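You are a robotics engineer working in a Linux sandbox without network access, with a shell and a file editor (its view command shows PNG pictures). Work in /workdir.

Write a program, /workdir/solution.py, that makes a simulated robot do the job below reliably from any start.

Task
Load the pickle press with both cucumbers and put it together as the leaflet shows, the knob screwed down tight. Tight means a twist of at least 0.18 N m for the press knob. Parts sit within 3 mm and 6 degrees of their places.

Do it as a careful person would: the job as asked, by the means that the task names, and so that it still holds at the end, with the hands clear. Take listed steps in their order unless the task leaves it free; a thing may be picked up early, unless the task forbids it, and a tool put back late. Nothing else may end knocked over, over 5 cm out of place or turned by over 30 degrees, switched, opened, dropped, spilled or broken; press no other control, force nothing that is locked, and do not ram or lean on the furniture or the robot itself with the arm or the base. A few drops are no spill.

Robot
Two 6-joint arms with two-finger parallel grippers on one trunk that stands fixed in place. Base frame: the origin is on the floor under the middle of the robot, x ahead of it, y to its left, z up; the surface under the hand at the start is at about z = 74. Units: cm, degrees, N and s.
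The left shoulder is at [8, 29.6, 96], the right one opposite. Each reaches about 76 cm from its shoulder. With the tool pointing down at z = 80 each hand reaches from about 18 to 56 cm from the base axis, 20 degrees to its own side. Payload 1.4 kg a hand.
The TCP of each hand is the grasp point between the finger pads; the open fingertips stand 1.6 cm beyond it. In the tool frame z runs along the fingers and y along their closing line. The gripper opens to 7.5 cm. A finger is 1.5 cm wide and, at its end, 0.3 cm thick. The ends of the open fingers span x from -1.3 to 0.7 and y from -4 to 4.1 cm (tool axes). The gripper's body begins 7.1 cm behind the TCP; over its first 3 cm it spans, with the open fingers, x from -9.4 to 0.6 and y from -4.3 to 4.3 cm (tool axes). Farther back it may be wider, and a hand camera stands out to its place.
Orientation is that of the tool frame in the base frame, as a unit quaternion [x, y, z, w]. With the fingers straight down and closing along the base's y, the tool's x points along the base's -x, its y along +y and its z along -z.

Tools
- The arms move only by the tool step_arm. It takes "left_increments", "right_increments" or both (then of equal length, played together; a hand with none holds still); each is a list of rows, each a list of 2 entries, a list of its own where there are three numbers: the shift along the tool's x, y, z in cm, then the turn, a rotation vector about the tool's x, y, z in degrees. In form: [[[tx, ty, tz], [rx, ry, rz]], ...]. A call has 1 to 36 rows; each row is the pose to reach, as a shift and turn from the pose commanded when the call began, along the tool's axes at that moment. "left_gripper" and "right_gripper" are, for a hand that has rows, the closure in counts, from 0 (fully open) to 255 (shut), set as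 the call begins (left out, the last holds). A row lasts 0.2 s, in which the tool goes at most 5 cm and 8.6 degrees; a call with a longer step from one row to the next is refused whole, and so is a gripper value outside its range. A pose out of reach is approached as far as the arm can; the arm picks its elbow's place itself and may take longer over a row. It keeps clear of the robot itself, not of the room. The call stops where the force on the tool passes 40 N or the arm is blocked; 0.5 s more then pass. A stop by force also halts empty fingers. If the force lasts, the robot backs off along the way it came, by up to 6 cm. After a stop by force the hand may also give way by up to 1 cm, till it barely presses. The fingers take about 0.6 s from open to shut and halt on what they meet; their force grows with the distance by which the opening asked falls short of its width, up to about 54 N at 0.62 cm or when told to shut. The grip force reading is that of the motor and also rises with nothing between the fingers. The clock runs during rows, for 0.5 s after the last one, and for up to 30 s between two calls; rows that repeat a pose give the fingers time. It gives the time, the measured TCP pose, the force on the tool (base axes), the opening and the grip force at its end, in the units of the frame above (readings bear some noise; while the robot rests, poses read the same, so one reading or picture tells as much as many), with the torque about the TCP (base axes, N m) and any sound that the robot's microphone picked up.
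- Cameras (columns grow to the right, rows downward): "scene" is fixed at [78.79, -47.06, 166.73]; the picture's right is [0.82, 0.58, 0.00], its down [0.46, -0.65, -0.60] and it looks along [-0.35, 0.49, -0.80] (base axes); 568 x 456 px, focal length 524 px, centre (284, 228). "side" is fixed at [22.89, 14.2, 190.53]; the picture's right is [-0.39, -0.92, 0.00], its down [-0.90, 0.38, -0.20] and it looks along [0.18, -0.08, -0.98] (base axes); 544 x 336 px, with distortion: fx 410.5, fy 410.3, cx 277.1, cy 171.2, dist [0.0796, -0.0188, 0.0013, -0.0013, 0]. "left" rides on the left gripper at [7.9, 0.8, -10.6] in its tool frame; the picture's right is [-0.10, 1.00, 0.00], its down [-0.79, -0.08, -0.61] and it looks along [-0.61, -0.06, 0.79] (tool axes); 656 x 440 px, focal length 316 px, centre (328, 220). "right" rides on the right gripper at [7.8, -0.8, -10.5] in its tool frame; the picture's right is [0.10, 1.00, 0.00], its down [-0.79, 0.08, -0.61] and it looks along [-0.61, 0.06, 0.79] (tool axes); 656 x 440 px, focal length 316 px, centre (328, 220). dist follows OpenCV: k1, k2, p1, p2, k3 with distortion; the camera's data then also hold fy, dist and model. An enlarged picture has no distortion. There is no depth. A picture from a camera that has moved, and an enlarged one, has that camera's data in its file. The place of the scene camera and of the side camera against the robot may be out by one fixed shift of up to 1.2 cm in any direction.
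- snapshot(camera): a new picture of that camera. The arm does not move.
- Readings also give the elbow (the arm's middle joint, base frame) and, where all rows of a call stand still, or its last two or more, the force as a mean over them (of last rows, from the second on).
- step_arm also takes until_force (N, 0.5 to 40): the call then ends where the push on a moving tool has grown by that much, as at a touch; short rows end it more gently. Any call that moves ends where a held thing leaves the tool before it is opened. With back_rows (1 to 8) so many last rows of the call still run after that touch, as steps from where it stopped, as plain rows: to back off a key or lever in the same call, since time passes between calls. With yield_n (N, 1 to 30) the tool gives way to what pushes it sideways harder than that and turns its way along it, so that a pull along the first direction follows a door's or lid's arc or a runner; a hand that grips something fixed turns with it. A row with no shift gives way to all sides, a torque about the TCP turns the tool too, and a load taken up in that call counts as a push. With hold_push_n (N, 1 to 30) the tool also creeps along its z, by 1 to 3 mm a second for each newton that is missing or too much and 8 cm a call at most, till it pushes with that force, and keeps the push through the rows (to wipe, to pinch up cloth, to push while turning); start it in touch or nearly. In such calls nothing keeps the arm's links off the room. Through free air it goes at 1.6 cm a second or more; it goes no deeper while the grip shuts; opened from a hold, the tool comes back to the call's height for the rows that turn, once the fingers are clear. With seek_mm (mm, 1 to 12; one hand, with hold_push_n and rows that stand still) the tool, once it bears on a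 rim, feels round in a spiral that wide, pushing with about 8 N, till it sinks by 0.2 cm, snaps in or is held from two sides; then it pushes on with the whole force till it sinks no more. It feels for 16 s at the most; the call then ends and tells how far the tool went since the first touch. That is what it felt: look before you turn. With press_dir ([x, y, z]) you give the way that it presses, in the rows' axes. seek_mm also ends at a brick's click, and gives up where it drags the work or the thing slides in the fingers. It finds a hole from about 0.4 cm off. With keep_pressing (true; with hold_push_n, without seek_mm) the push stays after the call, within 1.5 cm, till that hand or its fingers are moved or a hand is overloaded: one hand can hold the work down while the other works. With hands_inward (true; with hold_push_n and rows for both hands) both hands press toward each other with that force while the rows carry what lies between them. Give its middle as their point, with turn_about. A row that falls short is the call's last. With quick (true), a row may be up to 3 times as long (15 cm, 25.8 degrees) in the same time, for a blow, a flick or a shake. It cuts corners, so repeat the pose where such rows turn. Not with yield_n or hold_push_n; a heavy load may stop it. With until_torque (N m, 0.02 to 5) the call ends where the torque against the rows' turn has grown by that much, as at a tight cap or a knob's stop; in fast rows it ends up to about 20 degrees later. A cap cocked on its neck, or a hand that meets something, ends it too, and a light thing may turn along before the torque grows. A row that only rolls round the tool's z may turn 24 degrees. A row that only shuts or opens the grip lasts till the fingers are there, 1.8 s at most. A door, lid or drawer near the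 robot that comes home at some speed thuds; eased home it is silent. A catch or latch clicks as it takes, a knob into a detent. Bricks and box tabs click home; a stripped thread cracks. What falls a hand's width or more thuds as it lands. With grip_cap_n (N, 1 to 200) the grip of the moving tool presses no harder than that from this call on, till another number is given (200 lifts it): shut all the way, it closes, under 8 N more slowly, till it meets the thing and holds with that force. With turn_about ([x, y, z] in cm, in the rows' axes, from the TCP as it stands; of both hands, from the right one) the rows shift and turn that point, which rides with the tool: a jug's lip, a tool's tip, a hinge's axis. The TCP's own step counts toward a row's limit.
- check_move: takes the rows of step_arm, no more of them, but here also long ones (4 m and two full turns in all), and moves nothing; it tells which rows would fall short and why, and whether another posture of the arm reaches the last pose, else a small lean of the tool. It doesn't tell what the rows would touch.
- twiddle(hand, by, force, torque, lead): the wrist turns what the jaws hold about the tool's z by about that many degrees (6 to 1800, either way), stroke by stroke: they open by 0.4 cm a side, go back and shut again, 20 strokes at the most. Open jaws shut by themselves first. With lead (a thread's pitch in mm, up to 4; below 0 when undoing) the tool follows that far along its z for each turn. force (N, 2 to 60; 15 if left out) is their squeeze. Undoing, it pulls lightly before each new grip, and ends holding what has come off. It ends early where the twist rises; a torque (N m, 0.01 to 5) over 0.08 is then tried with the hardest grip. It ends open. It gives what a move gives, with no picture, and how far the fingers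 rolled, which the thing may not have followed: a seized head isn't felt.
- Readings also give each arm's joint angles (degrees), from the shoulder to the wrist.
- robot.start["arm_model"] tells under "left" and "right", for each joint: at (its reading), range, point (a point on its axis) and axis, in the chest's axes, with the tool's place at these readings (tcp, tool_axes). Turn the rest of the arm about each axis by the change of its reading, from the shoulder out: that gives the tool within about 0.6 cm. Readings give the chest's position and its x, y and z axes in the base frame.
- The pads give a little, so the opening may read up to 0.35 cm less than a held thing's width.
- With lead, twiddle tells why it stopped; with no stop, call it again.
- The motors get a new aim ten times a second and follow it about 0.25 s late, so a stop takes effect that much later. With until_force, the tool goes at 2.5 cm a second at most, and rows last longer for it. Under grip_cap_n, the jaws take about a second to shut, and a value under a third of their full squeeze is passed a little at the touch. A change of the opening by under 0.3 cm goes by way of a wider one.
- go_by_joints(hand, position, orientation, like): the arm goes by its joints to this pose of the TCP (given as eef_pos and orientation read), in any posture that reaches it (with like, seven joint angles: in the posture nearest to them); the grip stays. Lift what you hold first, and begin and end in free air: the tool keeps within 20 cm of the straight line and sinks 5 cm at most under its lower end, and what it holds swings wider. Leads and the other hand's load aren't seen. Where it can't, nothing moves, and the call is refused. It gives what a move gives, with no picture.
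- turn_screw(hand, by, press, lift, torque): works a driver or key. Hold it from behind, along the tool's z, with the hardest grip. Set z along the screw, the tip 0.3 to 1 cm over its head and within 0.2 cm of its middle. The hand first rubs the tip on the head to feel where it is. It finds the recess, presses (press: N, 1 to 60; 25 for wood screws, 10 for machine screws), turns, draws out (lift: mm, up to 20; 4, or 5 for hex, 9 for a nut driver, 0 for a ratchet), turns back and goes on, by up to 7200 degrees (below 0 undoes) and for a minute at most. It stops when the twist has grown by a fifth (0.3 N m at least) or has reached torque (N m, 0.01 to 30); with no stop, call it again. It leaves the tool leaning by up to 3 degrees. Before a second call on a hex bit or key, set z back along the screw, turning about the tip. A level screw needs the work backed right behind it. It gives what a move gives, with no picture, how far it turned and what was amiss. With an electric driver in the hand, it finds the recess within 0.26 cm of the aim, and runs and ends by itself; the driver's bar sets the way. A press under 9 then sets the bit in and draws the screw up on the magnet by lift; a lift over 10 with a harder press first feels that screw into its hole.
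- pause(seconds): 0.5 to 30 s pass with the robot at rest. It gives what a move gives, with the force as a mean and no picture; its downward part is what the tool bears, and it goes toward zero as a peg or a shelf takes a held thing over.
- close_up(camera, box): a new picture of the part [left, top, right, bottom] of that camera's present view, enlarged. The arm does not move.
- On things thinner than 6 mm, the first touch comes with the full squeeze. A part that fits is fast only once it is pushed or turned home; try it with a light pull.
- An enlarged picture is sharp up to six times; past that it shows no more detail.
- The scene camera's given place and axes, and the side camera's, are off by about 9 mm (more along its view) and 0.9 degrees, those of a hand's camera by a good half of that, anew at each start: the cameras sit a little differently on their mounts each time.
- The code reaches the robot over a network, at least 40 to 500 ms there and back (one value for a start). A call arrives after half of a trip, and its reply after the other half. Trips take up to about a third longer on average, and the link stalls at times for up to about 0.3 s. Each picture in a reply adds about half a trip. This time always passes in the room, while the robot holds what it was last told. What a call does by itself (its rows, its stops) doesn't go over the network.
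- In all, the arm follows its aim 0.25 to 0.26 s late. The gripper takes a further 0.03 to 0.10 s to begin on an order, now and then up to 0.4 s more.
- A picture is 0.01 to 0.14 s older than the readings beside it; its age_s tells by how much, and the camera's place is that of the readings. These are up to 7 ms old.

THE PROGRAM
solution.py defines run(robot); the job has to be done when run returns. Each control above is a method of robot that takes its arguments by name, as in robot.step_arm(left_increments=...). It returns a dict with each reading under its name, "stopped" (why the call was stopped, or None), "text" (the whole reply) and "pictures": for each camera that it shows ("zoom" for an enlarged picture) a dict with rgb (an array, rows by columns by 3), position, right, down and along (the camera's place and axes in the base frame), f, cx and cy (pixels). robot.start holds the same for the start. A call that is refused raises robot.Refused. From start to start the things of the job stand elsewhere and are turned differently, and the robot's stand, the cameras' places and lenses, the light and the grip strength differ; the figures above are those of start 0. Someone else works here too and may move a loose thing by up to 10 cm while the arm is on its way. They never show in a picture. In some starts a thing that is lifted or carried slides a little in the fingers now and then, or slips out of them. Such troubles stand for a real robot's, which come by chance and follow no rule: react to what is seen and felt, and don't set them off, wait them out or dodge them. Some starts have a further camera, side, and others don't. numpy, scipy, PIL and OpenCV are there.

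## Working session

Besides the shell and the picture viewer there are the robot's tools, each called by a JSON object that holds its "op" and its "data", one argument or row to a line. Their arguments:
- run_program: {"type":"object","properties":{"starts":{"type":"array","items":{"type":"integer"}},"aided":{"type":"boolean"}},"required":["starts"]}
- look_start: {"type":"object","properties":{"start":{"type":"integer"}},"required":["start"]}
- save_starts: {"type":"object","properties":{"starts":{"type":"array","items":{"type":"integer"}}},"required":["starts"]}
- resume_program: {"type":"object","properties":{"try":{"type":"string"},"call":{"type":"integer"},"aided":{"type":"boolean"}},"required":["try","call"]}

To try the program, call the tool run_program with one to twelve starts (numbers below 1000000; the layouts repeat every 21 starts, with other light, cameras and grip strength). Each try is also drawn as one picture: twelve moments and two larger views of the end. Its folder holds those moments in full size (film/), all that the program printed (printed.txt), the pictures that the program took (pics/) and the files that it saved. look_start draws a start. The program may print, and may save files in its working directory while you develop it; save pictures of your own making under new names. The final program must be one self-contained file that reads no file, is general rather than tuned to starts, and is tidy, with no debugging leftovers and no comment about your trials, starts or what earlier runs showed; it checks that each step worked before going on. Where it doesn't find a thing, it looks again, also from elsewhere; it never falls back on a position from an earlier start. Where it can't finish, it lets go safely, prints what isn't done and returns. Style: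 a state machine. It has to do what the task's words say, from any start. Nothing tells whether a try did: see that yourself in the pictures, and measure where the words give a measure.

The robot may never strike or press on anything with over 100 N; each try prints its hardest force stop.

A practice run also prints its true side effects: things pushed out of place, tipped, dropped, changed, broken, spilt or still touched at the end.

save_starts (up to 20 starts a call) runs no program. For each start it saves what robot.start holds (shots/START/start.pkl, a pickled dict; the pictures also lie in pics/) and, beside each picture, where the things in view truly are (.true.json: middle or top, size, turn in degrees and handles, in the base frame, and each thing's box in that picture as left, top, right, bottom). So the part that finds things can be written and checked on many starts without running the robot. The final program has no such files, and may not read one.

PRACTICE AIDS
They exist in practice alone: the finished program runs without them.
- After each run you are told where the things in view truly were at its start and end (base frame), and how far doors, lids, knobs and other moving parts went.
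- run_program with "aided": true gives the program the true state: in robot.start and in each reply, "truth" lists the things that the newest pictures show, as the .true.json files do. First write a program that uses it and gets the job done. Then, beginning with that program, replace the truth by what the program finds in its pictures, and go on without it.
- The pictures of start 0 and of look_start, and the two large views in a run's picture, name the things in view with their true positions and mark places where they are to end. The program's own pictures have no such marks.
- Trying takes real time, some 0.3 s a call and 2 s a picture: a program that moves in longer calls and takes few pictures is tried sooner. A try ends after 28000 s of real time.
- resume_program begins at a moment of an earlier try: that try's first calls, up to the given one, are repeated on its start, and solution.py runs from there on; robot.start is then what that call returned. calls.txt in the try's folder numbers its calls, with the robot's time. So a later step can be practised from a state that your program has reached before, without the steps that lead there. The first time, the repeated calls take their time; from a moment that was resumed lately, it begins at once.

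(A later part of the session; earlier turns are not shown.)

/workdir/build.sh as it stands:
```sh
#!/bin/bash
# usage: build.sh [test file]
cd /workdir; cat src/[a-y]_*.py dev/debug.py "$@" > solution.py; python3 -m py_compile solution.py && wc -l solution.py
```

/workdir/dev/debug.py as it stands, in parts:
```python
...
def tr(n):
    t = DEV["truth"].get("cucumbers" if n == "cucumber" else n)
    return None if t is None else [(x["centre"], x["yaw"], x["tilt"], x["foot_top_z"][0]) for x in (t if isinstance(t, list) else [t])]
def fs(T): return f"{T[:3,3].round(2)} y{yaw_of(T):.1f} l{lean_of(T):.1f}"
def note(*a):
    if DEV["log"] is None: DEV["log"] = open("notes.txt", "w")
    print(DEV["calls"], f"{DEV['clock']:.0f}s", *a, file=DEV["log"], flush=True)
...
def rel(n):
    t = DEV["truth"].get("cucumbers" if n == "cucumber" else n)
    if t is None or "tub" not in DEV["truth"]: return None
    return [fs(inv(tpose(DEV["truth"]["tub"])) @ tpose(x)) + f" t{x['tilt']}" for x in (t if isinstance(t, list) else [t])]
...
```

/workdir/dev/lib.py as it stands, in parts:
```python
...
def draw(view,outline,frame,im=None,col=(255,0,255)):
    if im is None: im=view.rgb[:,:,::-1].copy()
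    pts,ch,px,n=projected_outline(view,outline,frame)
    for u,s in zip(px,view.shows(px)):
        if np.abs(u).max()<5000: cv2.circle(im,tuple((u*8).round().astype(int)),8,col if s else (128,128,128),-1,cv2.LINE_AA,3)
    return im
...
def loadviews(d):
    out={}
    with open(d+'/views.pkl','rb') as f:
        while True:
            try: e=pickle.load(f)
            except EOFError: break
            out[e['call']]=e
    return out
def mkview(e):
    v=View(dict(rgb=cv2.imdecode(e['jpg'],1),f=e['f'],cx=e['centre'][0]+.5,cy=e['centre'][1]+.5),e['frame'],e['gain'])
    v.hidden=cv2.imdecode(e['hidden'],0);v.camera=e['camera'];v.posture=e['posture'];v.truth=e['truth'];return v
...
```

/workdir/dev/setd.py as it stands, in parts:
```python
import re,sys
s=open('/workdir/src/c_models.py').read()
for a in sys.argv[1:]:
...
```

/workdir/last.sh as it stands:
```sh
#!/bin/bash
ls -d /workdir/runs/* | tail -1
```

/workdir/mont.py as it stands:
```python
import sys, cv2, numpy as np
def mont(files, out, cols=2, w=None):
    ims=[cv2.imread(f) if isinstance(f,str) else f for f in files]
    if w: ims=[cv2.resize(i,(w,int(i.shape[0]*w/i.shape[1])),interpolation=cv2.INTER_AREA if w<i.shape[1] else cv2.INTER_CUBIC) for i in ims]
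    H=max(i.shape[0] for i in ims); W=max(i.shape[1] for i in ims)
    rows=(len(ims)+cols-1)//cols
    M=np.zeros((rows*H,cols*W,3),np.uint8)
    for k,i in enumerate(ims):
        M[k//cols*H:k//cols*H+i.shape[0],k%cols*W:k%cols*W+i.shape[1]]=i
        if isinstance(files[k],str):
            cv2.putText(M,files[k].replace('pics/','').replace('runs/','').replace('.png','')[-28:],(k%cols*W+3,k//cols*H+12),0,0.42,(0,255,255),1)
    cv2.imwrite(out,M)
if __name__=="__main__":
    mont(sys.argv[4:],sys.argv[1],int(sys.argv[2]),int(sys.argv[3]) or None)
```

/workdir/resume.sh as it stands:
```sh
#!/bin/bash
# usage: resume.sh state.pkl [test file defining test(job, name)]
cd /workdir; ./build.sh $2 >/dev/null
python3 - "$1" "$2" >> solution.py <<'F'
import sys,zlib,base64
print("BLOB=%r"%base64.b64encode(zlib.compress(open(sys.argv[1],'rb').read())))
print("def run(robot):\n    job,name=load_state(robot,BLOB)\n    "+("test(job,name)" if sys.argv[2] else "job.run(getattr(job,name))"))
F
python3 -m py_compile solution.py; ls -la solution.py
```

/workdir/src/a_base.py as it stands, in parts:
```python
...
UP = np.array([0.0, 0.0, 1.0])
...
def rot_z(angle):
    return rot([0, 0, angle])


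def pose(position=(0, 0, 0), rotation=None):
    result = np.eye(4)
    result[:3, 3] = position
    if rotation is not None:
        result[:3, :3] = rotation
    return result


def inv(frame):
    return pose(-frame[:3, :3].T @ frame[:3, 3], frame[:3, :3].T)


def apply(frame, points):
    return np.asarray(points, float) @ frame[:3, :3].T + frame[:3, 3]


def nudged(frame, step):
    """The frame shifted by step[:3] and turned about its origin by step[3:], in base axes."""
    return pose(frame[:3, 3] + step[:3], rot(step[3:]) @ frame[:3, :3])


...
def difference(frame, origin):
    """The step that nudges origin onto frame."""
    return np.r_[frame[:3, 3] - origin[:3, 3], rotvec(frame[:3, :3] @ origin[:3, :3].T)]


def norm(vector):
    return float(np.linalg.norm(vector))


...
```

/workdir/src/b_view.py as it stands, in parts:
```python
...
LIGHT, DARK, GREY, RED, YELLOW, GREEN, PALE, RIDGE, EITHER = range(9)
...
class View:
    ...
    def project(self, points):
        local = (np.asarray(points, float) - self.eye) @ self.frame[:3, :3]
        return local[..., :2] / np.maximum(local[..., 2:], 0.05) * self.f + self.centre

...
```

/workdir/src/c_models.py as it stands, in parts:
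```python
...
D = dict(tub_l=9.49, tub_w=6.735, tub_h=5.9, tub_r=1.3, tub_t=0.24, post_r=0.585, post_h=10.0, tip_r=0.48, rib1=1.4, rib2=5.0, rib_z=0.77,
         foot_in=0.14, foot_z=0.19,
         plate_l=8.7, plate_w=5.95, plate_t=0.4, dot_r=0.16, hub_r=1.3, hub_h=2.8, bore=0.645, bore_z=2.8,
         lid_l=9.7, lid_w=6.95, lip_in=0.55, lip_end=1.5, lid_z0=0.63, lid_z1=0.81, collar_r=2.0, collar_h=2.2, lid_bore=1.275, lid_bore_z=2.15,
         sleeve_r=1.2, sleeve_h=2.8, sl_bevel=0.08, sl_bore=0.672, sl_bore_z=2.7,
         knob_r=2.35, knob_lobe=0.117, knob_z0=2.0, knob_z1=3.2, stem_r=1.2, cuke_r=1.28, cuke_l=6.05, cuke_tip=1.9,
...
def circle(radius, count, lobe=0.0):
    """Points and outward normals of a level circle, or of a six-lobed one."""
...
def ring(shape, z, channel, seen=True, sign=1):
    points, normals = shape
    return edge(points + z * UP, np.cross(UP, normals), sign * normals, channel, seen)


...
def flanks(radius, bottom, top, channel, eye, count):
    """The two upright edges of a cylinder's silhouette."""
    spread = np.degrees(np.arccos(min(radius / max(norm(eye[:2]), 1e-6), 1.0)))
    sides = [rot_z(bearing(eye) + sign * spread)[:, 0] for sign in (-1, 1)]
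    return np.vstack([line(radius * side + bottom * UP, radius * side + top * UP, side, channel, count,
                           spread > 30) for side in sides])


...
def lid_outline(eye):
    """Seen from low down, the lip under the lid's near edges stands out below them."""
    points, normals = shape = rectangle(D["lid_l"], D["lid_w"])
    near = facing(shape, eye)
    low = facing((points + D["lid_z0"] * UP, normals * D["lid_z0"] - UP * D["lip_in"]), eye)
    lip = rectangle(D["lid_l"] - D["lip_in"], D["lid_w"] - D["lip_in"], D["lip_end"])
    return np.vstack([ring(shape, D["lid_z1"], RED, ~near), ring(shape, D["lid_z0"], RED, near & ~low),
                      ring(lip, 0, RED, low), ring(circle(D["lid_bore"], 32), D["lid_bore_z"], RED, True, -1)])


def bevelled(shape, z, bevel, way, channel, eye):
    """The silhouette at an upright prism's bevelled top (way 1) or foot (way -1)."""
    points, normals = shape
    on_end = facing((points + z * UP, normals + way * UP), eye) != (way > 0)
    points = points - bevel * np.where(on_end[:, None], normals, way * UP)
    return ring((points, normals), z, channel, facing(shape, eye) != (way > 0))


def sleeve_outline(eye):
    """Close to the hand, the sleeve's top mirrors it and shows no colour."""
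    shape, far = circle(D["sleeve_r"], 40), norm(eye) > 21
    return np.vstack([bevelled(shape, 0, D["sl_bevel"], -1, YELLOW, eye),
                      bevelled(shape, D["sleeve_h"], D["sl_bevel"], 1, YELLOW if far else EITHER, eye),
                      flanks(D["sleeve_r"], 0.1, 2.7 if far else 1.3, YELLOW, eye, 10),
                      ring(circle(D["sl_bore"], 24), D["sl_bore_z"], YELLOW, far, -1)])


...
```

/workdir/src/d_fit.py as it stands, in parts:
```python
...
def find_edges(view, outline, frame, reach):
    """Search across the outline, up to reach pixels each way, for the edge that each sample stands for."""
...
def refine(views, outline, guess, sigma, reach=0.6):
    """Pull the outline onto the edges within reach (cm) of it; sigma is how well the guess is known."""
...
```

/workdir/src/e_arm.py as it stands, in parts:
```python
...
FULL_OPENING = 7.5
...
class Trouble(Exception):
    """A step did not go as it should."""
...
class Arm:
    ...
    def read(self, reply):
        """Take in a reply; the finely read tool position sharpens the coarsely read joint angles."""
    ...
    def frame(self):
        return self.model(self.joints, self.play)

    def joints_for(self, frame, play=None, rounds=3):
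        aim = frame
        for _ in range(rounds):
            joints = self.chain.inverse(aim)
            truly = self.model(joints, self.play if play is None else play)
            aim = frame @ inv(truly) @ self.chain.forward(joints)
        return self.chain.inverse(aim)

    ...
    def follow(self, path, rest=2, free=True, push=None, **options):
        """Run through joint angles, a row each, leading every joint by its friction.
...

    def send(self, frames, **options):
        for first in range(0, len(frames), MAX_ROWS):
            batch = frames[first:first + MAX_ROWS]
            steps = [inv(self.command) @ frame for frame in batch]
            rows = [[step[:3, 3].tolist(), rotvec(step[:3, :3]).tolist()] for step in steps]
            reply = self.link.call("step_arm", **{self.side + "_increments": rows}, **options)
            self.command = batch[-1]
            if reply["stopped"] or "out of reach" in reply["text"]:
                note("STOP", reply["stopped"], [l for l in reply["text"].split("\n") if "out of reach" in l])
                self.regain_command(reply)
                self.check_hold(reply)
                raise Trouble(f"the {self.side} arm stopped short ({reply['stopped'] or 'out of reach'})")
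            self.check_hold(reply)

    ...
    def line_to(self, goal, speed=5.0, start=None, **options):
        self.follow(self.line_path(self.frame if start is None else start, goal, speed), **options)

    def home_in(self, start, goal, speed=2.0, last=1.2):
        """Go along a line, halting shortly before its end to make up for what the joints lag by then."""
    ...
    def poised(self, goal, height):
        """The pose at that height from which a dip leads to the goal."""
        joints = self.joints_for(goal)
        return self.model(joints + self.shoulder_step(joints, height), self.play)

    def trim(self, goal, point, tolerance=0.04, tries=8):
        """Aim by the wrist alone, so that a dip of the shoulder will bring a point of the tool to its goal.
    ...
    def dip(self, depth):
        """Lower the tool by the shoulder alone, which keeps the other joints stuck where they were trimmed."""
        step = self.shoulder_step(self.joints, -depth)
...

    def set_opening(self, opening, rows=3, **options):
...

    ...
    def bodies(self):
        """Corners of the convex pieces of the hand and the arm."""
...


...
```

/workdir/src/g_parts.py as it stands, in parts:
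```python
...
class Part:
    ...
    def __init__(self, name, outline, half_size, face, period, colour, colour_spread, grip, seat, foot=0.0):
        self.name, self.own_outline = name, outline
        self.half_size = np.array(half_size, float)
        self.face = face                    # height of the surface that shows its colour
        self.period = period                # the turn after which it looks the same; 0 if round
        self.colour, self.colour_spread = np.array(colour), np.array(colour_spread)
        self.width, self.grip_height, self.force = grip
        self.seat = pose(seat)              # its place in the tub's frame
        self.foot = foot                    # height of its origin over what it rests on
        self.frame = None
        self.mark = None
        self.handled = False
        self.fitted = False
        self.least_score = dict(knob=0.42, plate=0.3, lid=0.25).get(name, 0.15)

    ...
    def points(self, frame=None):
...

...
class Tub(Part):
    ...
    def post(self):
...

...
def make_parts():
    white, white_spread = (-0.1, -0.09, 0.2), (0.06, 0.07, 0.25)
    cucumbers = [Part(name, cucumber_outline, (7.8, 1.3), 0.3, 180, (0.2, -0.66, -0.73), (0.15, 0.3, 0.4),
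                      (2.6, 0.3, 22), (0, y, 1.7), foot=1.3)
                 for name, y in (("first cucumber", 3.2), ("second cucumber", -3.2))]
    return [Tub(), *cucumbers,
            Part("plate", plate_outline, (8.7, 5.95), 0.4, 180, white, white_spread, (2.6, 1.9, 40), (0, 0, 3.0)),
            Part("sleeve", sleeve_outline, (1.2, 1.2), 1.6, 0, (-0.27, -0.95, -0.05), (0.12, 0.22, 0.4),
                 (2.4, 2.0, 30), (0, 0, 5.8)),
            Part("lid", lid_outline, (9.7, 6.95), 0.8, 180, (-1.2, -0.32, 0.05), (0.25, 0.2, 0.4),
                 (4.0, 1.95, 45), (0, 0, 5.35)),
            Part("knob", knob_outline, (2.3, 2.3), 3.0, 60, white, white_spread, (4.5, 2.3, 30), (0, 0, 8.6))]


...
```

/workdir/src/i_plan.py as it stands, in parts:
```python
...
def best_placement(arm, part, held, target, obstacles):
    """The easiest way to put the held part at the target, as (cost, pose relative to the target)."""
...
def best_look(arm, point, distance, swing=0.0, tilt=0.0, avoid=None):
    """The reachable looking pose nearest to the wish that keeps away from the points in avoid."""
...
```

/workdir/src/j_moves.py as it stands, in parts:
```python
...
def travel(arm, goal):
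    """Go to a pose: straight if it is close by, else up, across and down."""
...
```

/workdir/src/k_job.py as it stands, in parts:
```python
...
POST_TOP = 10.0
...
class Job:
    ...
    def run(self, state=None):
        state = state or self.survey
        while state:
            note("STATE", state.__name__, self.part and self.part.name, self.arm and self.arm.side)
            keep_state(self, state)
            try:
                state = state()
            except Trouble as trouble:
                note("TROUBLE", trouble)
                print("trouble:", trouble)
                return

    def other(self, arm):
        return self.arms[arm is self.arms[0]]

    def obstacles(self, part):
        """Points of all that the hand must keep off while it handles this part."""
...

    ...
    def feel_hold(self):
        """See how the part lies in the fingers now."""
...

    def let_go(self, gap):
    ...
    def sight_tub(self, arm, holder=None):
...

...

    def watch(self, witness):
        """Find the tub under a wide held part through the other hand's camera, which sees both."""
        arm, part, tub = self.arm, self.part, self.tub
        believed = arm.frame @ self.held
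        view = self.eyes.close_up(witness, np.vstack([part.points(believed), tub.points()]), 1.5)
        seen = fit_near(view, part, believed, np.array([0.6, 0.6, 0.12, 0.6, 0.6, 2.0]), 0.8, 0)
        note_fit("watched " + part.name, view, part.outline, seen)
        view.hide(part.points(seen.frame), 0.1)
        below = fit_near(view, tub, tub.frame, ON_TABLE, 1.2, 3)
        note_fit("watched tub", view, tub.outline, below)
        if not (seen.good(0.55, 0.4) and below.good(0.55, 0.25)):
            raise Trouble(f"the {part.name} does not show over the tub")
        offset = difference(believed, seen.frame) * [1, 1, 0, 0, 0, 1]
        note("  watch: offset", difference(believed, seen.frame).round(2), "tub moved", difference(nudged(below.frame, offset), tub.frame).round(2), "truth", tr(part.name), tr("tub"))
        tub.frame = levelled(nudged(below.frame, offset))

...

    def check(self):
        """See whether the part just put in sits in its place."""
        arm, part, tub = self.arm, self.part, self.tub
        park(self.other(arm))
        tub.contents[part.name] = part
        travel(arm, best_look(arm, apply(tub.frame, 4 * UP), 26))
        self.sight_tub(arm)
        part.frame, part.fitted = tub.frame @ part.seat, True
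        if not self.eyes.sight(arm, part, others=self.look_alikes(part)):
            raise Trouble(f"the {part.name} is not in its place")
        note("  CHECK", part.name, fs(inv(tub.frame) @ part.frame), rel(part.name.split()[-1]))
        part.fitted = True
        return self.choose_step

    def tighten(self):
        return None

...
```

View /workdir/tmp/m.png

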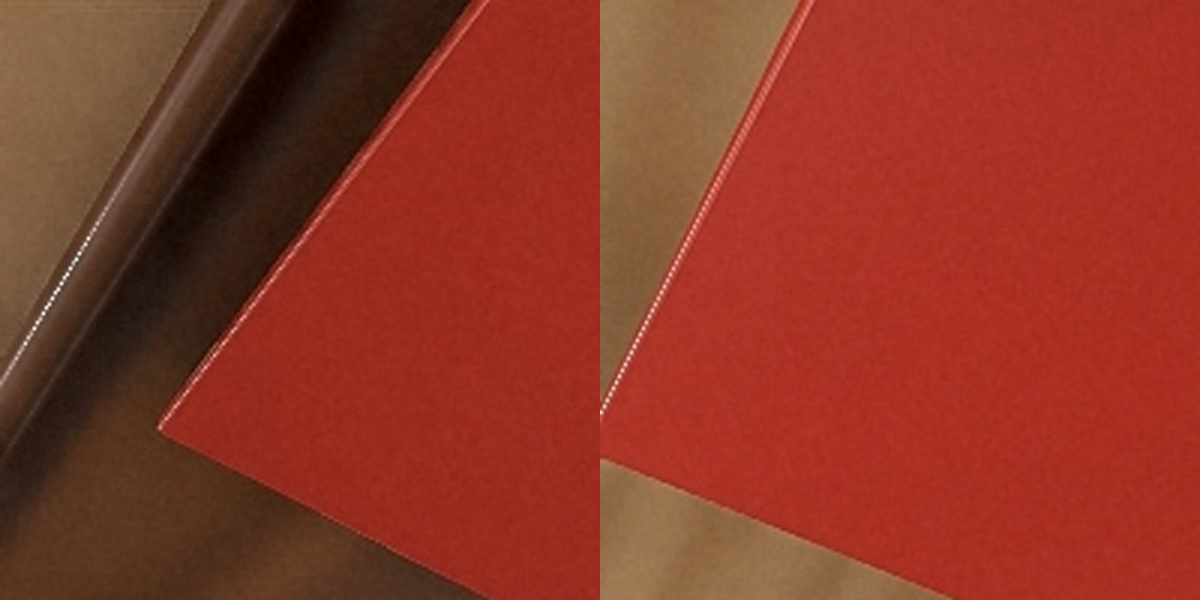

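```bash
cd /workdir && cat > tmp/a.py <<'E'
exec(open('dev/lib.py').read())
vs=loadviews('runs/016_start0')
D['lip_in']=.62
def nob(eye):
    r=lid_outline(eye); return r[np.linalg.norm(r[:,:2],axis=1)>3]
ims=[]
for k,fr in ((176,pose([37.68,17.48,87.06],rot_z(1.7))),(174,pose([53.24,.56,86.81],rot_z(0.1))),(165,pose([53.95,.05,74.36],rot_z(0.1))),(167,pose([53.99,.01,74.43],rot_z(0.)))):
    v=mkview(vs[k])
    f=refine([v],nob,fr,[1,1,.5,2,2,3],0.4)
    f=refine([v],nob,f.frame,[1,1,.5,2,2,3],0.2)
    print(k,difference(f.frame,fr).round(2),round(f.match,2),f.spread.round(2))
    p,t,n,w,_=find_edges(v,lid_outline,f.frame,6)
    res=np.sum((t-v.project(apply(f.frame,p)))*n,axis=1)
    for name,m in (('x+',p[:,0]>9.6),('x-',p[:,0]<-9.6),('y+',p[:,1]>6.9),('y-',p[:,1]<-6.9),('bore',np.linalg.norm(p[:,:2],axis=1)<3)):
        print('  ',name,res[m].round(1))
    c=v.project(apply(f.frame,2*UP)).astype(int)
    ims.append(cv2.resize(draw(v,lid_outline,f.frame)[c[1]-60:c[1]+60,c[0]-70:c[0]+70],None,fx=2.7,fy=2.7,interpolation=cv2.INTER_CUBIC))
cv2.imwrite('tmp/m.png',np.hstack(ims))
E
./py tmp/a.py
```

```text
176 [ 0.   -0.    0.02  0.81  0.69 -0.06] 0.96 [0.01 0.01 0.02 0.2  0.14 0.12]
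   x+ [-0.1  0.1  0.1  0.1 -0.  -0.  -0.   0.  -0.  -0.  -0.   0.1]
   x- [-3.1 -3.4  0.1 -0.1 -0.2]
   y+ [-0.2  0.1  0.  -0.  -0.   0.   0.1  0.   0.  -0.  -0.1  0.  -0.3  0.2  0.1]
   y- [-0.  -0.   0.   0.1  0.  -0.   0.2 -0.  -0.1 -0.1 -0.3 -0.  -0.  -0.   0.   0.1 -0. ]
   bore [-3.9  1.4  1.3 -2.6 -1.3 -1.  -1.  -1.5 -2.6 -2.2 -2.2  0.8  1.   1.5  1.9]
174 [ 0.    0.01  0.05  0.3   0.43 -0.03] 0.87 [0.01 0.01 0.03 0.29 0.14 0.15]
   x+ [-0.2  0.1 -0.   0.2  0.1 -0.1  0.   0.  -0.   4.3  4.3  4.2]
   x- [0.2 0.1 0.  0.  0.  4. ]
   y+ [-0.1  0.  -0.1 -0.1 -0.1  0.2  0.2 -1.1 -1.2  0.3  0.2  0.2 -1.5]
   y- [-0.   0.1 -0.1 -0.1 -0.   0.   0.   0.1  0.1 -0.  -0.  -0.   0.  -0.  -0.  -0.  -0. ]
   bore [-2.8  1.2 -3.3 -3.1 -1.8 -1.6 -1.8 -2.2 -3.3 -0.3 -0.4 -0.4  0.4  1.1 -1.9 -1.7 -1.2 -5.4]
165 [-0.   -0.01 -0.01  0.01  0.07 -0.02] 1.0 [0.02 0.02 0.04 0.23 0.2  0.17]
   x+ [ 0.2  0.4  0.1  0.   0.5 -0.   0.1 -0.1 -0.  -0.1 -0.3 -0.1  0.1  1.1  0.  -0.1]
   x- [-0.   0.3 -0.1  0.1 -0.3  0.2]
   y+ [ 0.2 -0.1 -0.  -0.2  0.1  0.   0.7  0.3 -0.3 -0.4 -0.4 -0.4  0.9 -0.5]
   y- [ 0.   0.4 -0.  -0.   0.1 -0.   0.1 -0.2 -0.2 -0.1 -0.1 -0.1 -0.1 -0.3  0.3 -0.1  0.1 -0.3 -0.1 -0.2 -0.1 -0.1]
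   bore [-2.3 -2.5 -2.7  1.   0.7  0.1  0.   0.1 -1.6 -1.1 -0.5 -1.1 -0.9  0.6 -1.  -0.9 -0.6 -0.5 -0.7 -0.9  0.9  1.3  1.1 -1.1  1.2  1.2 -1.8 -1.7 -1.9 -2.  -2.1 -2.2]
167 [ 0.   -0.01 -0.   -0.15  0.05 -0.1 ] 0.93 [0.01 0.01 0.03 0.24 0.16 0.13]
   x+ [ 1.   1.2 -0.2  0.1  1.9 -0.   0.   0.2  1.7 -0.3 -0.3  0.2 -0. ]
   x- [ 0.2 -3.6  0.3  0.3  0.  -0.1 -0.2  0. ]
   y+ [ 0.2 -0.1 -0.  -0.1 -0.1  0.1 -0.2  0.2  0.2 -0.5  1.6 -0.  -0.1 -0.  -0.1 -0.1]
   y- [ 0.1  0.2 -0.2  0.   0.   0.1 -0.5 -0.2  0.2  0.3 -0.2 -0.1 -0.   0.2  0.2 -0.2  0.1 -0.7 -0.7 -0.5]
   bore [-2.3 -3.   1.8  1.4  1.1  1.1  1.  -2.7 -2.7 -1.8 -1.5  0.2 -0.  -1.  -1.2 -1.1 -1.1 -1.2 -1.2 -1.1 -1.   1.6  1.   1.   1.6  1.8  1.8  2.2 -2.  -1.8 -2.1 -2.1]
```

View /workdir/tmp/m.png

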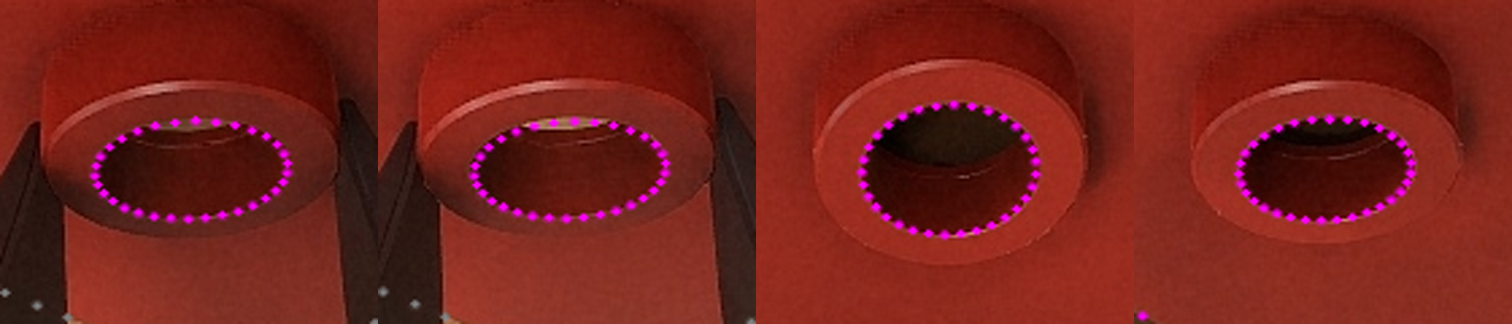

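```bash
cd /workdir && python3 - <<'E'
p='src/c_models.py'; s=open(p).read()
s=s.replace('ring(circle(D["lid_bore"], 32), D["lid_bore_z"], RED, True, -1)])','ring(circle(D["lid_bore"], 32), D["lid_bore_z"], RED, norm(eye) > 35, -1)])')
s=s.replace("lip_in=0.55","lip_in=0.62")
s=s.replace('''    return np.vstack([bevelled(shape, 0, D["sl_bevel"], -1, YELLOW, eye),
                      bevelled(shape, D["sleeve_h"], D["sl_bevel"], 1, YELLOW if far else EITHER, eye),
                      flanks(D["sleeve_r"], 0.1, 2.7 if far else 1.3, YELLOW, eye, 10),
                      ring(circle(D["sl_bore"], 24), D["sl_bore_z"], YELLOW, far, -1)])''','''    top = [bevelled(shape, D["sleeve_h"], D["sl_bevel"], 1, YELLOW, eye),
           ring(circle(D["sl_bore"], 24), D["sl_bore_z"], YELLOW, True, -1)]
    return np.vstack([bevelled(shape, 0, D["sl_bevel"], -1, YELLOW, eye),
                      flanks(D["sleeve_r"], 0.1, 2.7 if far else 1.3, YELLOW, eye, 10)] + (top if far else []))''')
open(p,'w').write(s)
E
cat > tmp/a.py <<'E'
exec(open('dev/lib.py').read())
import re
data=[]
for d in ('015_start0','016_start0'):
    vs=loadviews('runs/'+d)
    for l in open(f'runs/{d}/notes.txt'):
        m=re.match(r'(\d+) \S+\s+fit (held )?sleeve \[(.*?)\] y(\S+)',l)
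        if m:
            v=mkview(vs[int(m[1])]); p=np.array(m[3].split(),float)
            data.append((d,m[1],v,pose(p,rot_z(float(m[4]))),np.array(v.truth['sleeve']['centre']),bool(m[2])))
ims=[]
for d,k,v,fr,t,held in data:
    f=refine([v],sleeve_outline,fr,[1,1,.5,2,2,3],0.4)
    f=refine([v],sleeve_outline,f.frame,[1,1,.5,2,2,3],0.2)
    print(k,(apply(f.frame,1.4*UP)-t).round(2),np.degrees(f.frame[:2,2]).round(1),v.truth['sleeve']['tilt'],round(f.match,2),f.spread.round(2))
E
./py tmp/a.py
```

```text
134 [-0.39  0.2  -0.07] [0. 0.] 0 0.88 [0.06 0.02 0.05 0.36 0.52 3.  ]
136 [-0.13  0.26 -0.16] [-0.1 -0.2] 0 1.0 [0.1  0.03 0.08 0.98 1.65 3.  ]
143 [-0.3   0.26 -0.09] [0.3 0. ] 0 1.0 [0.1  0.04 0.07 1.14 1.61 3.  ]
145 [-0.4   0.36 -0.19] [-0.1 -0.3] 3 1.0 [0.05 0.09 0.07 1.51 1.2  3.  ]
148 [-0.37  0.27 -0.24] [-0.3  0.7] 3 1.0 [0.05 0.09 0.07 1.49 1.17 3.  ]
134 [-0.4   0.22 -0.05] [0.2 0. ] 0 0.9 [0.07 0.02 0.05 0.37 0.53 3.  ]
136 [-0.09  0.27 -0.21] [1.  0.1] 0 1.0 [0.1  0.04 0.08 0.99 1.63 3.  ]
143 [-0.27  0.23 -0.13] [0.1 0.1] 0 1.0 [0.1  0.04 0.07 1.14 1.6  3.  ]
145 [-0.46  0.33 -0.11] [0.5 0.6] 1 1.0 [0.05 0.09 0.07 1.53 1.21 3.  ]
148 [-0.33  0.16 -0.13] [0.8 1.4] 0 1.0 [0.05 0.09 0.07 1.52 1.21 3.  ]
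161 [-0.55  0.16  0.03] [-0.3 -0.4] 0 0.82 [0.04 0.07 0.09 0.5  0.43 3.  ]
```

```bash
cd /workdir && python3 - <<'E'
p='src/c_models.py'; s=open(p).read()
s=s.replace("sleeve_r=1.2,","sleeve_r=1.184,")
open(p,'w').write(s)
p='src/e_arm.py'; s=open(p).read()
s=s.replace('''    def send(self, frames, **options):
''','''    def send(self, frames, **options):
        step = difference(frames[0], self.command)
        count = int(max(norm(step[:3]) / 3, norm(step[3:]) / 6)) + 1
        frames = [nudged(self.command, step * k / count) for k in range(1, count)] + frames
''')
open(p,'w').write(s)

p='src/k_job.py'; s=open(p).read()
a=s.index("    def watch(self"); b=s.index("    def check(self")
s=s[:a]+'''    def height(self):
        """How high the held part is over the tub's foot."""
        return (inv(self.tub.frame) @ self.arm.frame @ self.held)[2, 3]

    def mount(self):
        """Bring the held part's bore right over the post.  A wide part hides the tub, so the other hand looks."""
        arm, part, tub = self.arm, self.part, self.tub
        cost, turn = best_placement(arm, part, self.held, tub.frame @ part.seat, self.obstacles(part))
        if turn is None:
            raise Trouble(f"the {part.name} cannot go onto the post as it is held")

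        def tool(height):
            return tub.frame @ pose(height * UP) @ turn @ inv(self.held)

        looker = self.other(arm) if part.half_size[1] > 5 else arm
        travel(arm, tool(POST_TOP + (4.5 if looker is arm else 3.0)))
        self.feel_hold()
        if looker is not arm:
            avoid = np.vstack(arm.bodies() + [part.points(arm.frame @ self.held)])
            travel(looker, best_look(looker, apply(tub.frame, 6 * UP), 32, 0, 35, avoid))
        self.sight_tub(looker, arm)
        arm.line_to(tool(POST_TOP + 2.5), 3.0)
        self.feel_hold()
        self.sight_tub(looker, arm)
        tub.mark = None
        arm.home_in(tool(POST_TOP + 2.5), arm.poised(tool(part.entry), 0.8))
        arm.trim(tool(part.entry), self.held[:3, 3])
        note("  over post", fs(inv(tub.frame) @ arm.frame @ self.held), rel(part.name), tr("tub"))
        arm.dip(self.height() - part.entry + 0.3)
        note("  dipped", fs(inv(tub.frame) @ arm.frame @ self.held), rel(part.name), tr("tub"))
        return self.tighten if part is self.knob else self.lower

    def lower(self):
        """Slide the held part down the post, and wiggle it wherever it catches."""
        arm, part = self.arm, self.part
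        start = arm.frame @ self.held

        def tool(height, shift=(0, 0), turn=0):
            return nudged(start, np.r_[shift, self.tub.frame[2, 3] + height - start[2, 3], 0, 0, turn]) @ inv(self.held)

        for goal, enough in ((part.entry - 1.3, part.entry - 0.6), (part.seat[2, 3] - 0.5, part.seat[2, 3] + 0.3)):
            arm.line_to(tool(goal), 1.5, free=False)
            note("  lowered", fs(inv(self.tub.frame) @ arm.frame @ self.held), rel(part.name), tr("tub"))
            for width in (0.2, 0.35, 0.55):
                if self.height() < enough:
                    break
                level = max(goal, self.height() - 1.0)
                phases = np.linspace(0, 1, 25)[1:]
                arm.follow([arm.joints_for(tool(level, width * np.sin(np.pi * phase) * rot_z(720 * phase)[:2, 0],
                                                8 * width * np.sin(2 * np.pi * phase))) for phase in phases], free=False)
                arm.line_to(tool(goal - 0.1), 1.5, tool(level), free=False)
                note("  wiggled", fs(inv(self.tub.frame) @ arm.frame @ self.held), rel(part.name), tr("tub"))
            if self.height() > enough:
                raise Trouble(f"the {part.name} does not go down the post")
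        self.let_go(0.8)
        return self.check

'''+s[b:]
open(p,'w').write(s)
p='src/g_parts.py'; s=open(p).read()
s=s.replace("        self.least_score =","        self.entry = 7.95 if name == \"lid\" else 10.0\n        self.least_score =")
s=s.replace("(2.6, 1.9, 40), (0, 0, 3.0))","(2.6, 1.9, 40), (0, 0, 2.93))").replace("(0, 0, 5.8))","(0, 0, 5.73))")
open(p,'w').write(s)
E
cat >> dev/debug.py <<'E'
_load_state = load_state
def load_state(robot, blob):
    job, name = _load_state(robot, blob)
    for old, new in zip(job.parts, make_parts()):
        for k, v in vars(new).items():
            if k not in ("frame", "mark", "handled", "fitted", "contents") or not hasattr(old, k): setattr(old, k, v)
    return job, name
E
./resume.sh runs/015_start0/s0130_approach.pkl
```

```text
-rw-r--r-- 1 agent agent 108754 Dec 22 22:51 solution.py
```

{"op": "resume_program", "data": {
  "try": "runs/015_start0",
  "call": 130,
  "aided": true
}}

```text
start 0: the program ran to its end; ended at 345 s after 43 calls; force stops 0; side effects: none; picture: runs/017_start0/film.png
truly, at the start (base frame, cm): pickle tub middle [38.6, 17.5, 79.0], turned -178.0 degrees; cucumber middle [53.3, 56.6, 75.7], turned -7.0 degrees; cucumber middle [51.4, 51.1, 75.7], turned -7.0 degrees; press plate middle [50.8, 41.1, 75.8], turned -7.0 degrees; press sleeve middle [40.8, -20.5, 75.4], turned -26.0 degrees; press lid middle [54.5, -0.1, 75.5], turned 0.0 degrees; press knob middle [58.2, -26.1, 75.6], turned 114.0 degrees; cucumber tray middle [51.5, 47.0, 74.6], turned -97.0 degrees
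truly, at the end (base frame, cm): pickle tub middle [38.6, 17.4, 79.0], turned -178.0 degrees; press plate middle [38.5, 17.4, 78.3], turned 0.0 degrees; press sleeve middle [38.6, 17.5, 81.1], turned 14.0 degrees; press lid middle [54.2, -0.6, 75.5], turned 1.0 degrees; press knob middle [58.2, -26.1, 75.6], turned 114.0 degrees; oak tray middle [54.5, -4.7, 74.6], turned -90.0 degrees; pickle press leaflet middle [79.5, 22.6, 87.3], turned -89.0 degrees
trouble: it slipped out of the left hand
```

```bash
cd /workdir && grep -v "learn\|  sight" $(./last.sh)/notes.txt | cut -c1-180 | tail -120
```

```text
130 0s STATE approach sleeve left
130 0s   plan right tilt 30 [1.  0.  2.5] False
134 270s   fit sleeve [ 40.23 -20.34  74.08] y-4.7 l0.1 m0.91 v1.00 [0.06 0.02 0.05 0.27 0.36 5.  ]
136 275s   fit sleeve [ 40.34 -20.35  74.05] y-4.7 l0.0 m1.00 v1.00 [0.09 0.03 0.07 0.45 0.49 5.  ]
136 275s STATE grasp sleeve right
139 280s   grasp miss [0.08 0.04 0.04]
140 283s   gripped 2.28 26.2
143 288s   fit held sleeve [ 40.51 -20.36  88.51] y-4.8 l0.2 m1.00 v0.74 [0.1  0.04 0.07 1.03 1.31 3.  ]
143 288s   in hand [ 0.14  0.04  0.12 -0.09  0.29  0.  ] truth [([41.1, -20.6, 89.8], -27.0, 1, 88.4)]
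143 288s STATE mount sleeve right
145 292s   fit held sleeve [37.7  17.86 88.88] y35.9 l0.3 m1.00 v0.74 [0.05 0.09 0.07 1.27 1.11 3.  ]
145 292s   in hand [-0.11 -0.09 -0.08 -0.6   0.12  0.  ] truth [([38.3, 17.8, 90.2], 14.0, 1, 88.8)]
146 292s   fit tub [38.   17.49 74.  ] y1.7 l0.2 m0.84 v0.65 [0.02 0.03 0.03 0.15 0.12 0.16]
148 295s   fit held sleeve [37.45 17.4  85.63] y35.9 l1.4 m1.00 v0.74 [0.05 0.09 0.07 1.26 1.09 3.  ]
148 295s   in hand [-0.08 -0.07 -0.03 -0.25  0.33 -0.01] truth [([38.0, 17.4, 86.9], 14.0, 0, 85.5)]
149 295s   fit tub [38.06 17.54 74.1 ] y1.7 l0.1 m0.78 v0.71 [0.02 0.03 0.02 0.18 0.13 0.16]
151 298s    trim [-0.1  -0.1  -0.74 -0.2 ] [-0.03  0.01  0.24]
151 298s   over post [ 0.1   0.1  10.74] y34.1 l0.8 ['[-0.11 -0.2  10.6 ] y-168.0 l0.0 t2'] [([38.5, 17.4, 79.0], -178.0, 0, 74.0)]
152 301s   dipped [-0.04 -0.04 10.32] y34.0 l0.3 ['[ 0.   0.  10.3] y-168.0 l0.0 t2'] [([38.5, 17.4, 79.0], -178.0, 0, 74.0)]
152 301s STATE lower sleeve right
153 303s   lowered [-0.05 -0.09  8.67] y34.0 l0.3 ['[0.  0.  8.7] y-168.0 l0.0 t2'] [([38.5, 17.4, 79.0], -178.0, 0, 74.0)]
154 306s   lowered [ 0.05 -0.04  5.81] y34.0 l0.4 ['[-0.1 -0.1  5.8] y-168.0 l0.0 t2'] [([38.5, 17.4, 79.0], -178.0, 0, 74.0)]
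154 306s   before release [38.09 17.5  79.89] y35.8 l0.4 [([38.6, 17.5, 81.3], 14.0, 2, 79.8)] tub [([38.5, 17.4, 79.0], -178.0, 0, 74.0)]
158 313s STATE check sleeve right
160 316s   fit tub [37.95 17.44 74.16] y1.9 l0.4 m0.86 v0.99 [0.03 0.03 0.03 0.12 0.13 0.12]
161 316s   fit sleeve [37.98 17.48 79.92] y1.9 l0.2 m0.76 v1.00 [0.04 0.06 0.09 0.35 0.31 5.  ]
161 316s   CHECK sleeve [0.01 0.01 5.78] y0.0 l0.0 ['[-0.  -0.1  5.7] y-168.0 l0.0 t0']
161 316s STATE choose_step sleeve right
161 316s STATE approach lid right
161 316s   plan left tilt 25 [0.8 0.  2.5] False
165 330s   fit lid [53.94  0.01 74.39] y0.0 l0.0 m1.00 v0.76 [0.02 0.02 0.03 0.2  0.18 0.16]
167 333s   fit lid [53.99 -0.03 74.48] y-0.0 l0.1 m1.00 v0.72 [0.01 0.01 0.03 0.22 0.15 0.14]
167 333s STATE grasp lid left
170 338s   grasp miss [-0.07 -0.02 -0.03]
171 340s   gripped 3.9 41.6
173 345s STOP stopped in row 10 (left hand): the held thing left the tool; the commanded pose is now the measured one []
173 345s TROUBLE it slipped out of the left hand
```

```bash
cd /workdir && python3 - <<'E'
p='src/k_job.py'; s=open(p).read()
s=s.replace('''                note("TROUBLE", trouble)
                print("trouble:", trouble)
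                return
''','''                note("TROUBLE", trouble)
                print("trouble:", trouble)
                self.troubles += 1
                if self.troubles > 1 or not isinstance(trouble, Dropped):
                    return
                state = self.recover
''')
s=s.replace('''    def tighten(self):''','''    def recover(self):
        self.arm.set_opening(FULL_OPENING)
        return self.choose_step

    def tighten(self):''')
open(p,'w').write(s)
E
./resume.sh runs/017_start0/s0161_approach.pkl
```

```text
-rw-r--r-- 1 agent agent 110279 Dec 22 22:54 solution.py
```

{"op": "resume_program", "data": {
  "try": "runs/017_start0",
  "call": 161,
  "aided": true
}}

```text
start 0: the program ran to its end; ended at 473 s after 79 calls; force stops 0; side effects: pickle knob is still touched; picture: runs/018_start0/film.png
truly, at the start (base frame, cm): pickle tub middle [38.6, 17.5, 79.0], turned -178.0 degrees; cucumber middle [53.3, 56.6, 75.7], turned -7.0 degrees; cucumber middle [51.4, 51.1, 75.7], turned -7.0 degrees; press plate middle [50.8, 41.1, 75.8], turned -7.0 degrees; press sleeve middle [40.8, -20.5, 75.4], turned -26.0 degrees; press lid middle [54.5, -0.1, 75.5], turned 0.0 degrees; press knob middle [58.2, -26.1, 75.6], turned 114.0 degrees; cucumber tray middle [51.5, 47.0, 74.6], turned -97.0 degrees
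truly, at the end (base frame, cm): pickle tub middle [38.6, 17.4, 79.0], turned -178.0 degrees; press plate middle [38.5, 17.4, 78.3], turned 0.0 degrees; press sleeve middle [38.5, 17.4, 81.1], turned 11.0 degrees; press lid middle [38.5, 17.3, 80.5], turned 2.0 degrees; press knob middle [39.0, 17.2, 85.7], turned -84.0 degrees; oak tray middle [54.5, -4.7, 74.6], turned -90.0 degrees; cucumber tray middle [51.5, 47.0, 74.6], turned -97.0 degrees; pickle press leaflet middle [79.5, 22.6, 87.3], turned -89.0 degrees
```

```bash
cd /workdir && grep -v "learn" $(./last.sh)/notes.txt | cut -c1-180 | tail -120
```

```text
161 0s STATE approach lid right
161 0s   plan left tilt 25 [0.8 0.  2.5] False
165 331s   fit lid [53.96  0.01 74.38] y0.0 l0.0 m1.00 v0.76 [0.02 0.02 0.03 0.2  0.18 0.16]
165 331s   sight lid [54.    0.01 74.4 ] y0.1 l0.0 truth [([54.5, -0.1, 75.5], 0.0, 0, 74.4)]
167 333s   fit lid [53.98 -0.03 74.46] y-0.1 l0.1 m1.00 v0.72 [0.01 0.01 0.03 0.21 0.15 0.14]
167 333s   sight lid [53.99 -0.01 74.43] y-0.1 l0.0 truth [([54.5, -0.1, 75.5], 0.0, 0, 74.4)]
167 333s STATE grasp lid left
170 338s   grasp miss [ 0.17 -0.11  0.05]
171 341s   gripped 3.9 41.3
174 345s   fit held lid [53.16  0.53 87.04] y-0.2 l0.9 m0.91 v0.66 [0.01 0.01 0.02 0.23 0.14 0.15]
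174 345s   in hand [ 0.01  0.01  0.01  0.54  0.2  -0.16] truth [([53.6, 0.4, 88.0], 0.0, 1, 86.8)]
174 345s STATE mount lid left
176 350s   fit held lid [37.71 17.57 86.75] y1.7 l0.7 m0.98 v0.66 [0.01 0.01 0.02 0.2  0.14 0.12]
176 350s   in hand [ 0.03  0.01 -0.08 -0.59 -0.05  0.01] truth [([38.2, 17.4, 87.9], 2.0, 1, 86.7)]
178 356s   fit tub [37.89 17.45 73.95] y1.9 l0.3 m0.90 v0.69 [0.02 0.03 0.02 0.12 0.09 0.13]
178 356s   sight tub [37.91 17.46 73.99] y1.9 l0.0 truth [([38.6, 17.4, 79.0], -178.0, 0, 74.0)]
180 358s   fit held lid [37.77 17.59 86.44] y1.9 l0.3 m0.98 v0.66 [0.01 0.01 0.02 0.2  0.14 0.12]
180 358s   in hand [-0.04 -0.01  0.01  0.07 -0.1   0.  ] truth [([38.3, 17.5, 87.5], 2.0, 0, 86.4)]
181 358s   fit tub [37.92 17.47 73.97] y1.8 l0.2 m0.89 v0.61 [0.02 0.03 0.03 0.12 0.09 0.13]
181 358s   sight tub [37.93 17.47 73.98] y1.8 l0.0 truth [([38.6, 17.4, 79.0], -178.0, 0, 74.0)]
183 362s    trim [-0.24  0.07 -0.77 -0.02] [-0.17 -0.06  0.01]
184 364s    trim [-0.4   0.07 -0.83 -0.12] [ 0.16 -0.24  0.  ]
185 366s    trim [-0.23  0.04 -0.8  -0.05] [-0.25 -0.13  0.01]
186 368s    trim [-0.21  0.   -0.8  -0.08] [-0.32 -0.2   0.01]
187 370s    trim [-0.28  0.08 -0.82 -0.04] [-0.11 -0.07 -0.01]
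187 370s   over post [ 0.28 -0.09  8.77] y0.0 l1.3 ['[-0.09  0.2   8.4 ] y180.0 l0.0 t1'] [([38.6, 17.4, 79.0], -178.0, 0, 74.0)]
188 372s   dipped [-0.15  0.09  7.7 ] y0.1 l0.6 ['[0.3  0.09 7.6 ] y180.0 l0.0 t0'] [([38.6, 17.4, 79.0], -178.0, 0, 74.0)]
188 372s STATE lower lid left
189 374s   lowered [-0.06  0.01  6.71] y0.0 l0.5 ['[0.2  0.09 6.6 ] y180.0 l0.0 t0'] [([38.6, 17.4, 79.0], -178.0, 0, 74.0)]
190 377s   lowered [0.02 0.01 5.38] y-0.0 l0.3 ['[0.1 0.1 5.4] y180.0 l0.0 t0'] [([38.6, 17.4, 79.0], -178.0, 0, 74.0)]
190 377s   before release [37.95 17.48 79.36] y1.8 l0.3 [([38.5, 17.3, 80.5], 2.0, 0, 79.4)] tub [([38.6, 17.4, 79.0], -178.0, 0, 74.0)]
194 384s STATE check lid left
197 392s   fit tub [37.95 17.43 74.07] y1.7 l0.7 m1.00 v0.80 [0.02 0.02 0.03 0.14 0.14 0.1 ]
197 392s   sight tub [37.96 17.44 74.06] y1.7 l0.0 truth [([38.6, 17.4, 79.0], -178.0, 0, 74.0)]
198 392s   fit lid [37.96 17.46 79.42] y1.9 l0.1 m1.00 v0.71 [0.02 0.01 0.03 0.33 0.25 0.12]
198 392s   sight lid [37.96 17.46 79.42] y1.9 l0.0 truth [([38.5, 17.3, 80.5], 2.0, 0, 79.4)]
198 392s   CHECK lid [-0.    0.02  5.36] y0.2 l0.0 ['[0.1 0.1 5.4] y180.0 l0.0 t0']
198 392s STATE choose_step lid left
198 392s STATE approach knob left
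198 392s   plan right tilt 15 [0.6 0.  3. ] [26. -0. 74.] y-2.4 l0.0
202 403s   fit knob [ 57.03 -25.72  74.62] y-6.1 l0.4 m0.99 v1.00 [0.05 0.02 0.05 0.36 0.37 0.46]
202 403s   sight knob [ 57.03 -25.72  74.62] y-6.1 l0.0 truth [([58.2, -26.1, 75.6], 114.0, 0, 74.0)]
204 405s   fit knob [ 57.16 -25.75  74.36] y-6.2 l0.8 m0.96 v1.00 [0.04 0.02 0.04 0.34 0.33 0.51]
204 405s   sight knob [ 57.16 -25.75  74.36] y-6.2 l0.0 truth [([58.2, -26.1, 75.6], 114.0, 0, 74.0)]
204 405s STATE grasp knob right
207 409s   grasp miss [ 0.03 -0.02 -0.01]
208 412s   gripped 4.88 26.0
211 417s   fit held knob [ 57.25 -25.71  87.86] y-6.3 l2.3 m0.84 v0.78 [0.07 0.02 0.04 0.39 0.53 0.76]
211 417s   in hand [ 0.23 -0.01 -0.4   0.95 -1.8  -0.14] truth [([58.1, -26.2, 89.3], 113.0, 1, 87.6)]
211 417s STATE set_down knob right
213 424s   fit held knob [25.98 -0.35 75.82] y90.6 l0.8 m0.79 v0.78 [0.02 0.07 0.05 0.53 0.41 0.72]
213 424s   in hand [-0.09 -0.17  0.02 -0.38  0.26 -0.09] truth [([26.4, 0.2, 77.2], -150.0, 2, 75.4)]
214 426s   before release [25.98 -0.23 74.31] y90.8 l0.7 [([26.4, 0.2, 75.7], -150.0, 2, 73.9)] tub [([38.6, 17.4, 79.0], -178.0, 0, 74.0)]
218 433s STATE choose_step knob right
218 433s STATE approach knob right
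218 433s   plan left tilt 0 [0. 0. 3.] False
222 446s   fit knob [25.96  0.57 74.69] y90.2 l0.0 m0.99 v1.00 [0.02 0.03 0.05 0.48 0.42 0.39]
222 446s   sight knob [25.96  0.57 74.69] y90.2 l0.0 truth [([26.4, 0.1, 75.6], -150.0, 0, 74.0)]
224 449s   fit knob [26.02  0.65 74.45] y90.1 l0.3 m0.92 v1.00 [0.02 0.03 0.04 0.44 0.42 0.44]
224 449s   sight knob [26.02  0.65 74.45] y90.1 l0.0 truth [([26.4, 0.1, 75.6], -150.0, 0, 74.0)]
224 449s STATE grasp knob left
227 453s   grasp miss [-0.03 -0.01  0.03]
228 456s   gripped 4.88 25.6
231 461s   fit held knob [26.2   0.57 87.3 ] y87.9 l1.0 m0.95 v0.72 [0.03 0.05 0.04 0.8  0.69 0.64]
231 461s   in hand [ 0.07 -0.09 -0.4  -1.49 -0.38 -2.49] truth [([26.6, 0.0, 88.5], -152.0, 0, 86.8)]
231 461s STATE mount knob left
233 465s   fit held knob [38.03 17.61 88.39] y155.9 l0.4 m0.94 v0.74 [0.05 0.03 0.04 0.67 0.74 0.58]
233 465s   in hand [ 0.02  0.01 -0.04 -0.19  0.26 -0.07] truth [([38.9, 17.3, 89.6], -84.0, 1, 87.9)]
234 465s   fit tub [37.98 17.46 74.13] y1.8 l0.6 m1.00 v0.62 [0.02 0.02 0.03 0.19 0.23 0.11]
234 465s   sight tub [37.97 17.47 74.11] y1.8 l0.0 truth [([38.6, 17.4, 79.0], -178.0, 0, 74.0)]
236 467s   fit held knob [38.04 17.55 86.66] y156.3 l0.0 m0.98 v0.72 [0.05 0.03 0.04 0.66 0.75 0.58]
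236 467s   in hand [-0.02  0.02  0.01  0.02 -0.   -0.08] truth [([39.0, 17.2, 88.0], -84.0, 0, 86.4)]
237 467s   fit tub [37.92 17.49 74.03] y1.9 l0.1 m0.95 v0.35 [0.02 0.02 0.03 0.26 0.22 0.12]
237 467s   sight tub [37.92 17.49 74.03] y1.9 l0.0 truth [([38.6, 17.4, 79.0], -178.0, 0, 74.0)]
239 471s    trim [-0.27  0.05 -0.73  0.18] [ 0.04 -0.1   0.18]
239 471s   over post [ 0.27 -0.06 10.73] y154.3 l1.3 ['[-0.39  0.31 10.4 ] y94.0 l0.0 t1'] [([38.6, 17.4, 79.0], -178.0, 0, 74.0)]
240 473s   dipped [ 0.18 -0.02 10.27] y154.4 l0.5 ['[-0.39  0.21 10.  ] y94.0 l0.0 t0'] [([38.6, 17.4, 79.0], -178.0, 0, 74.0)]
240 473s STATE tighten knob left
```

```bash
cd /workdir && ./py mont.py tmp/m.png 2 656 runs/018_start0/v020[24]*.jpg runs/018_start0/v0211*.jpg runs/018_start0/v022[24]*.jpg runs/018_start0/v0236*.jpg
```

```text
(no output)
```

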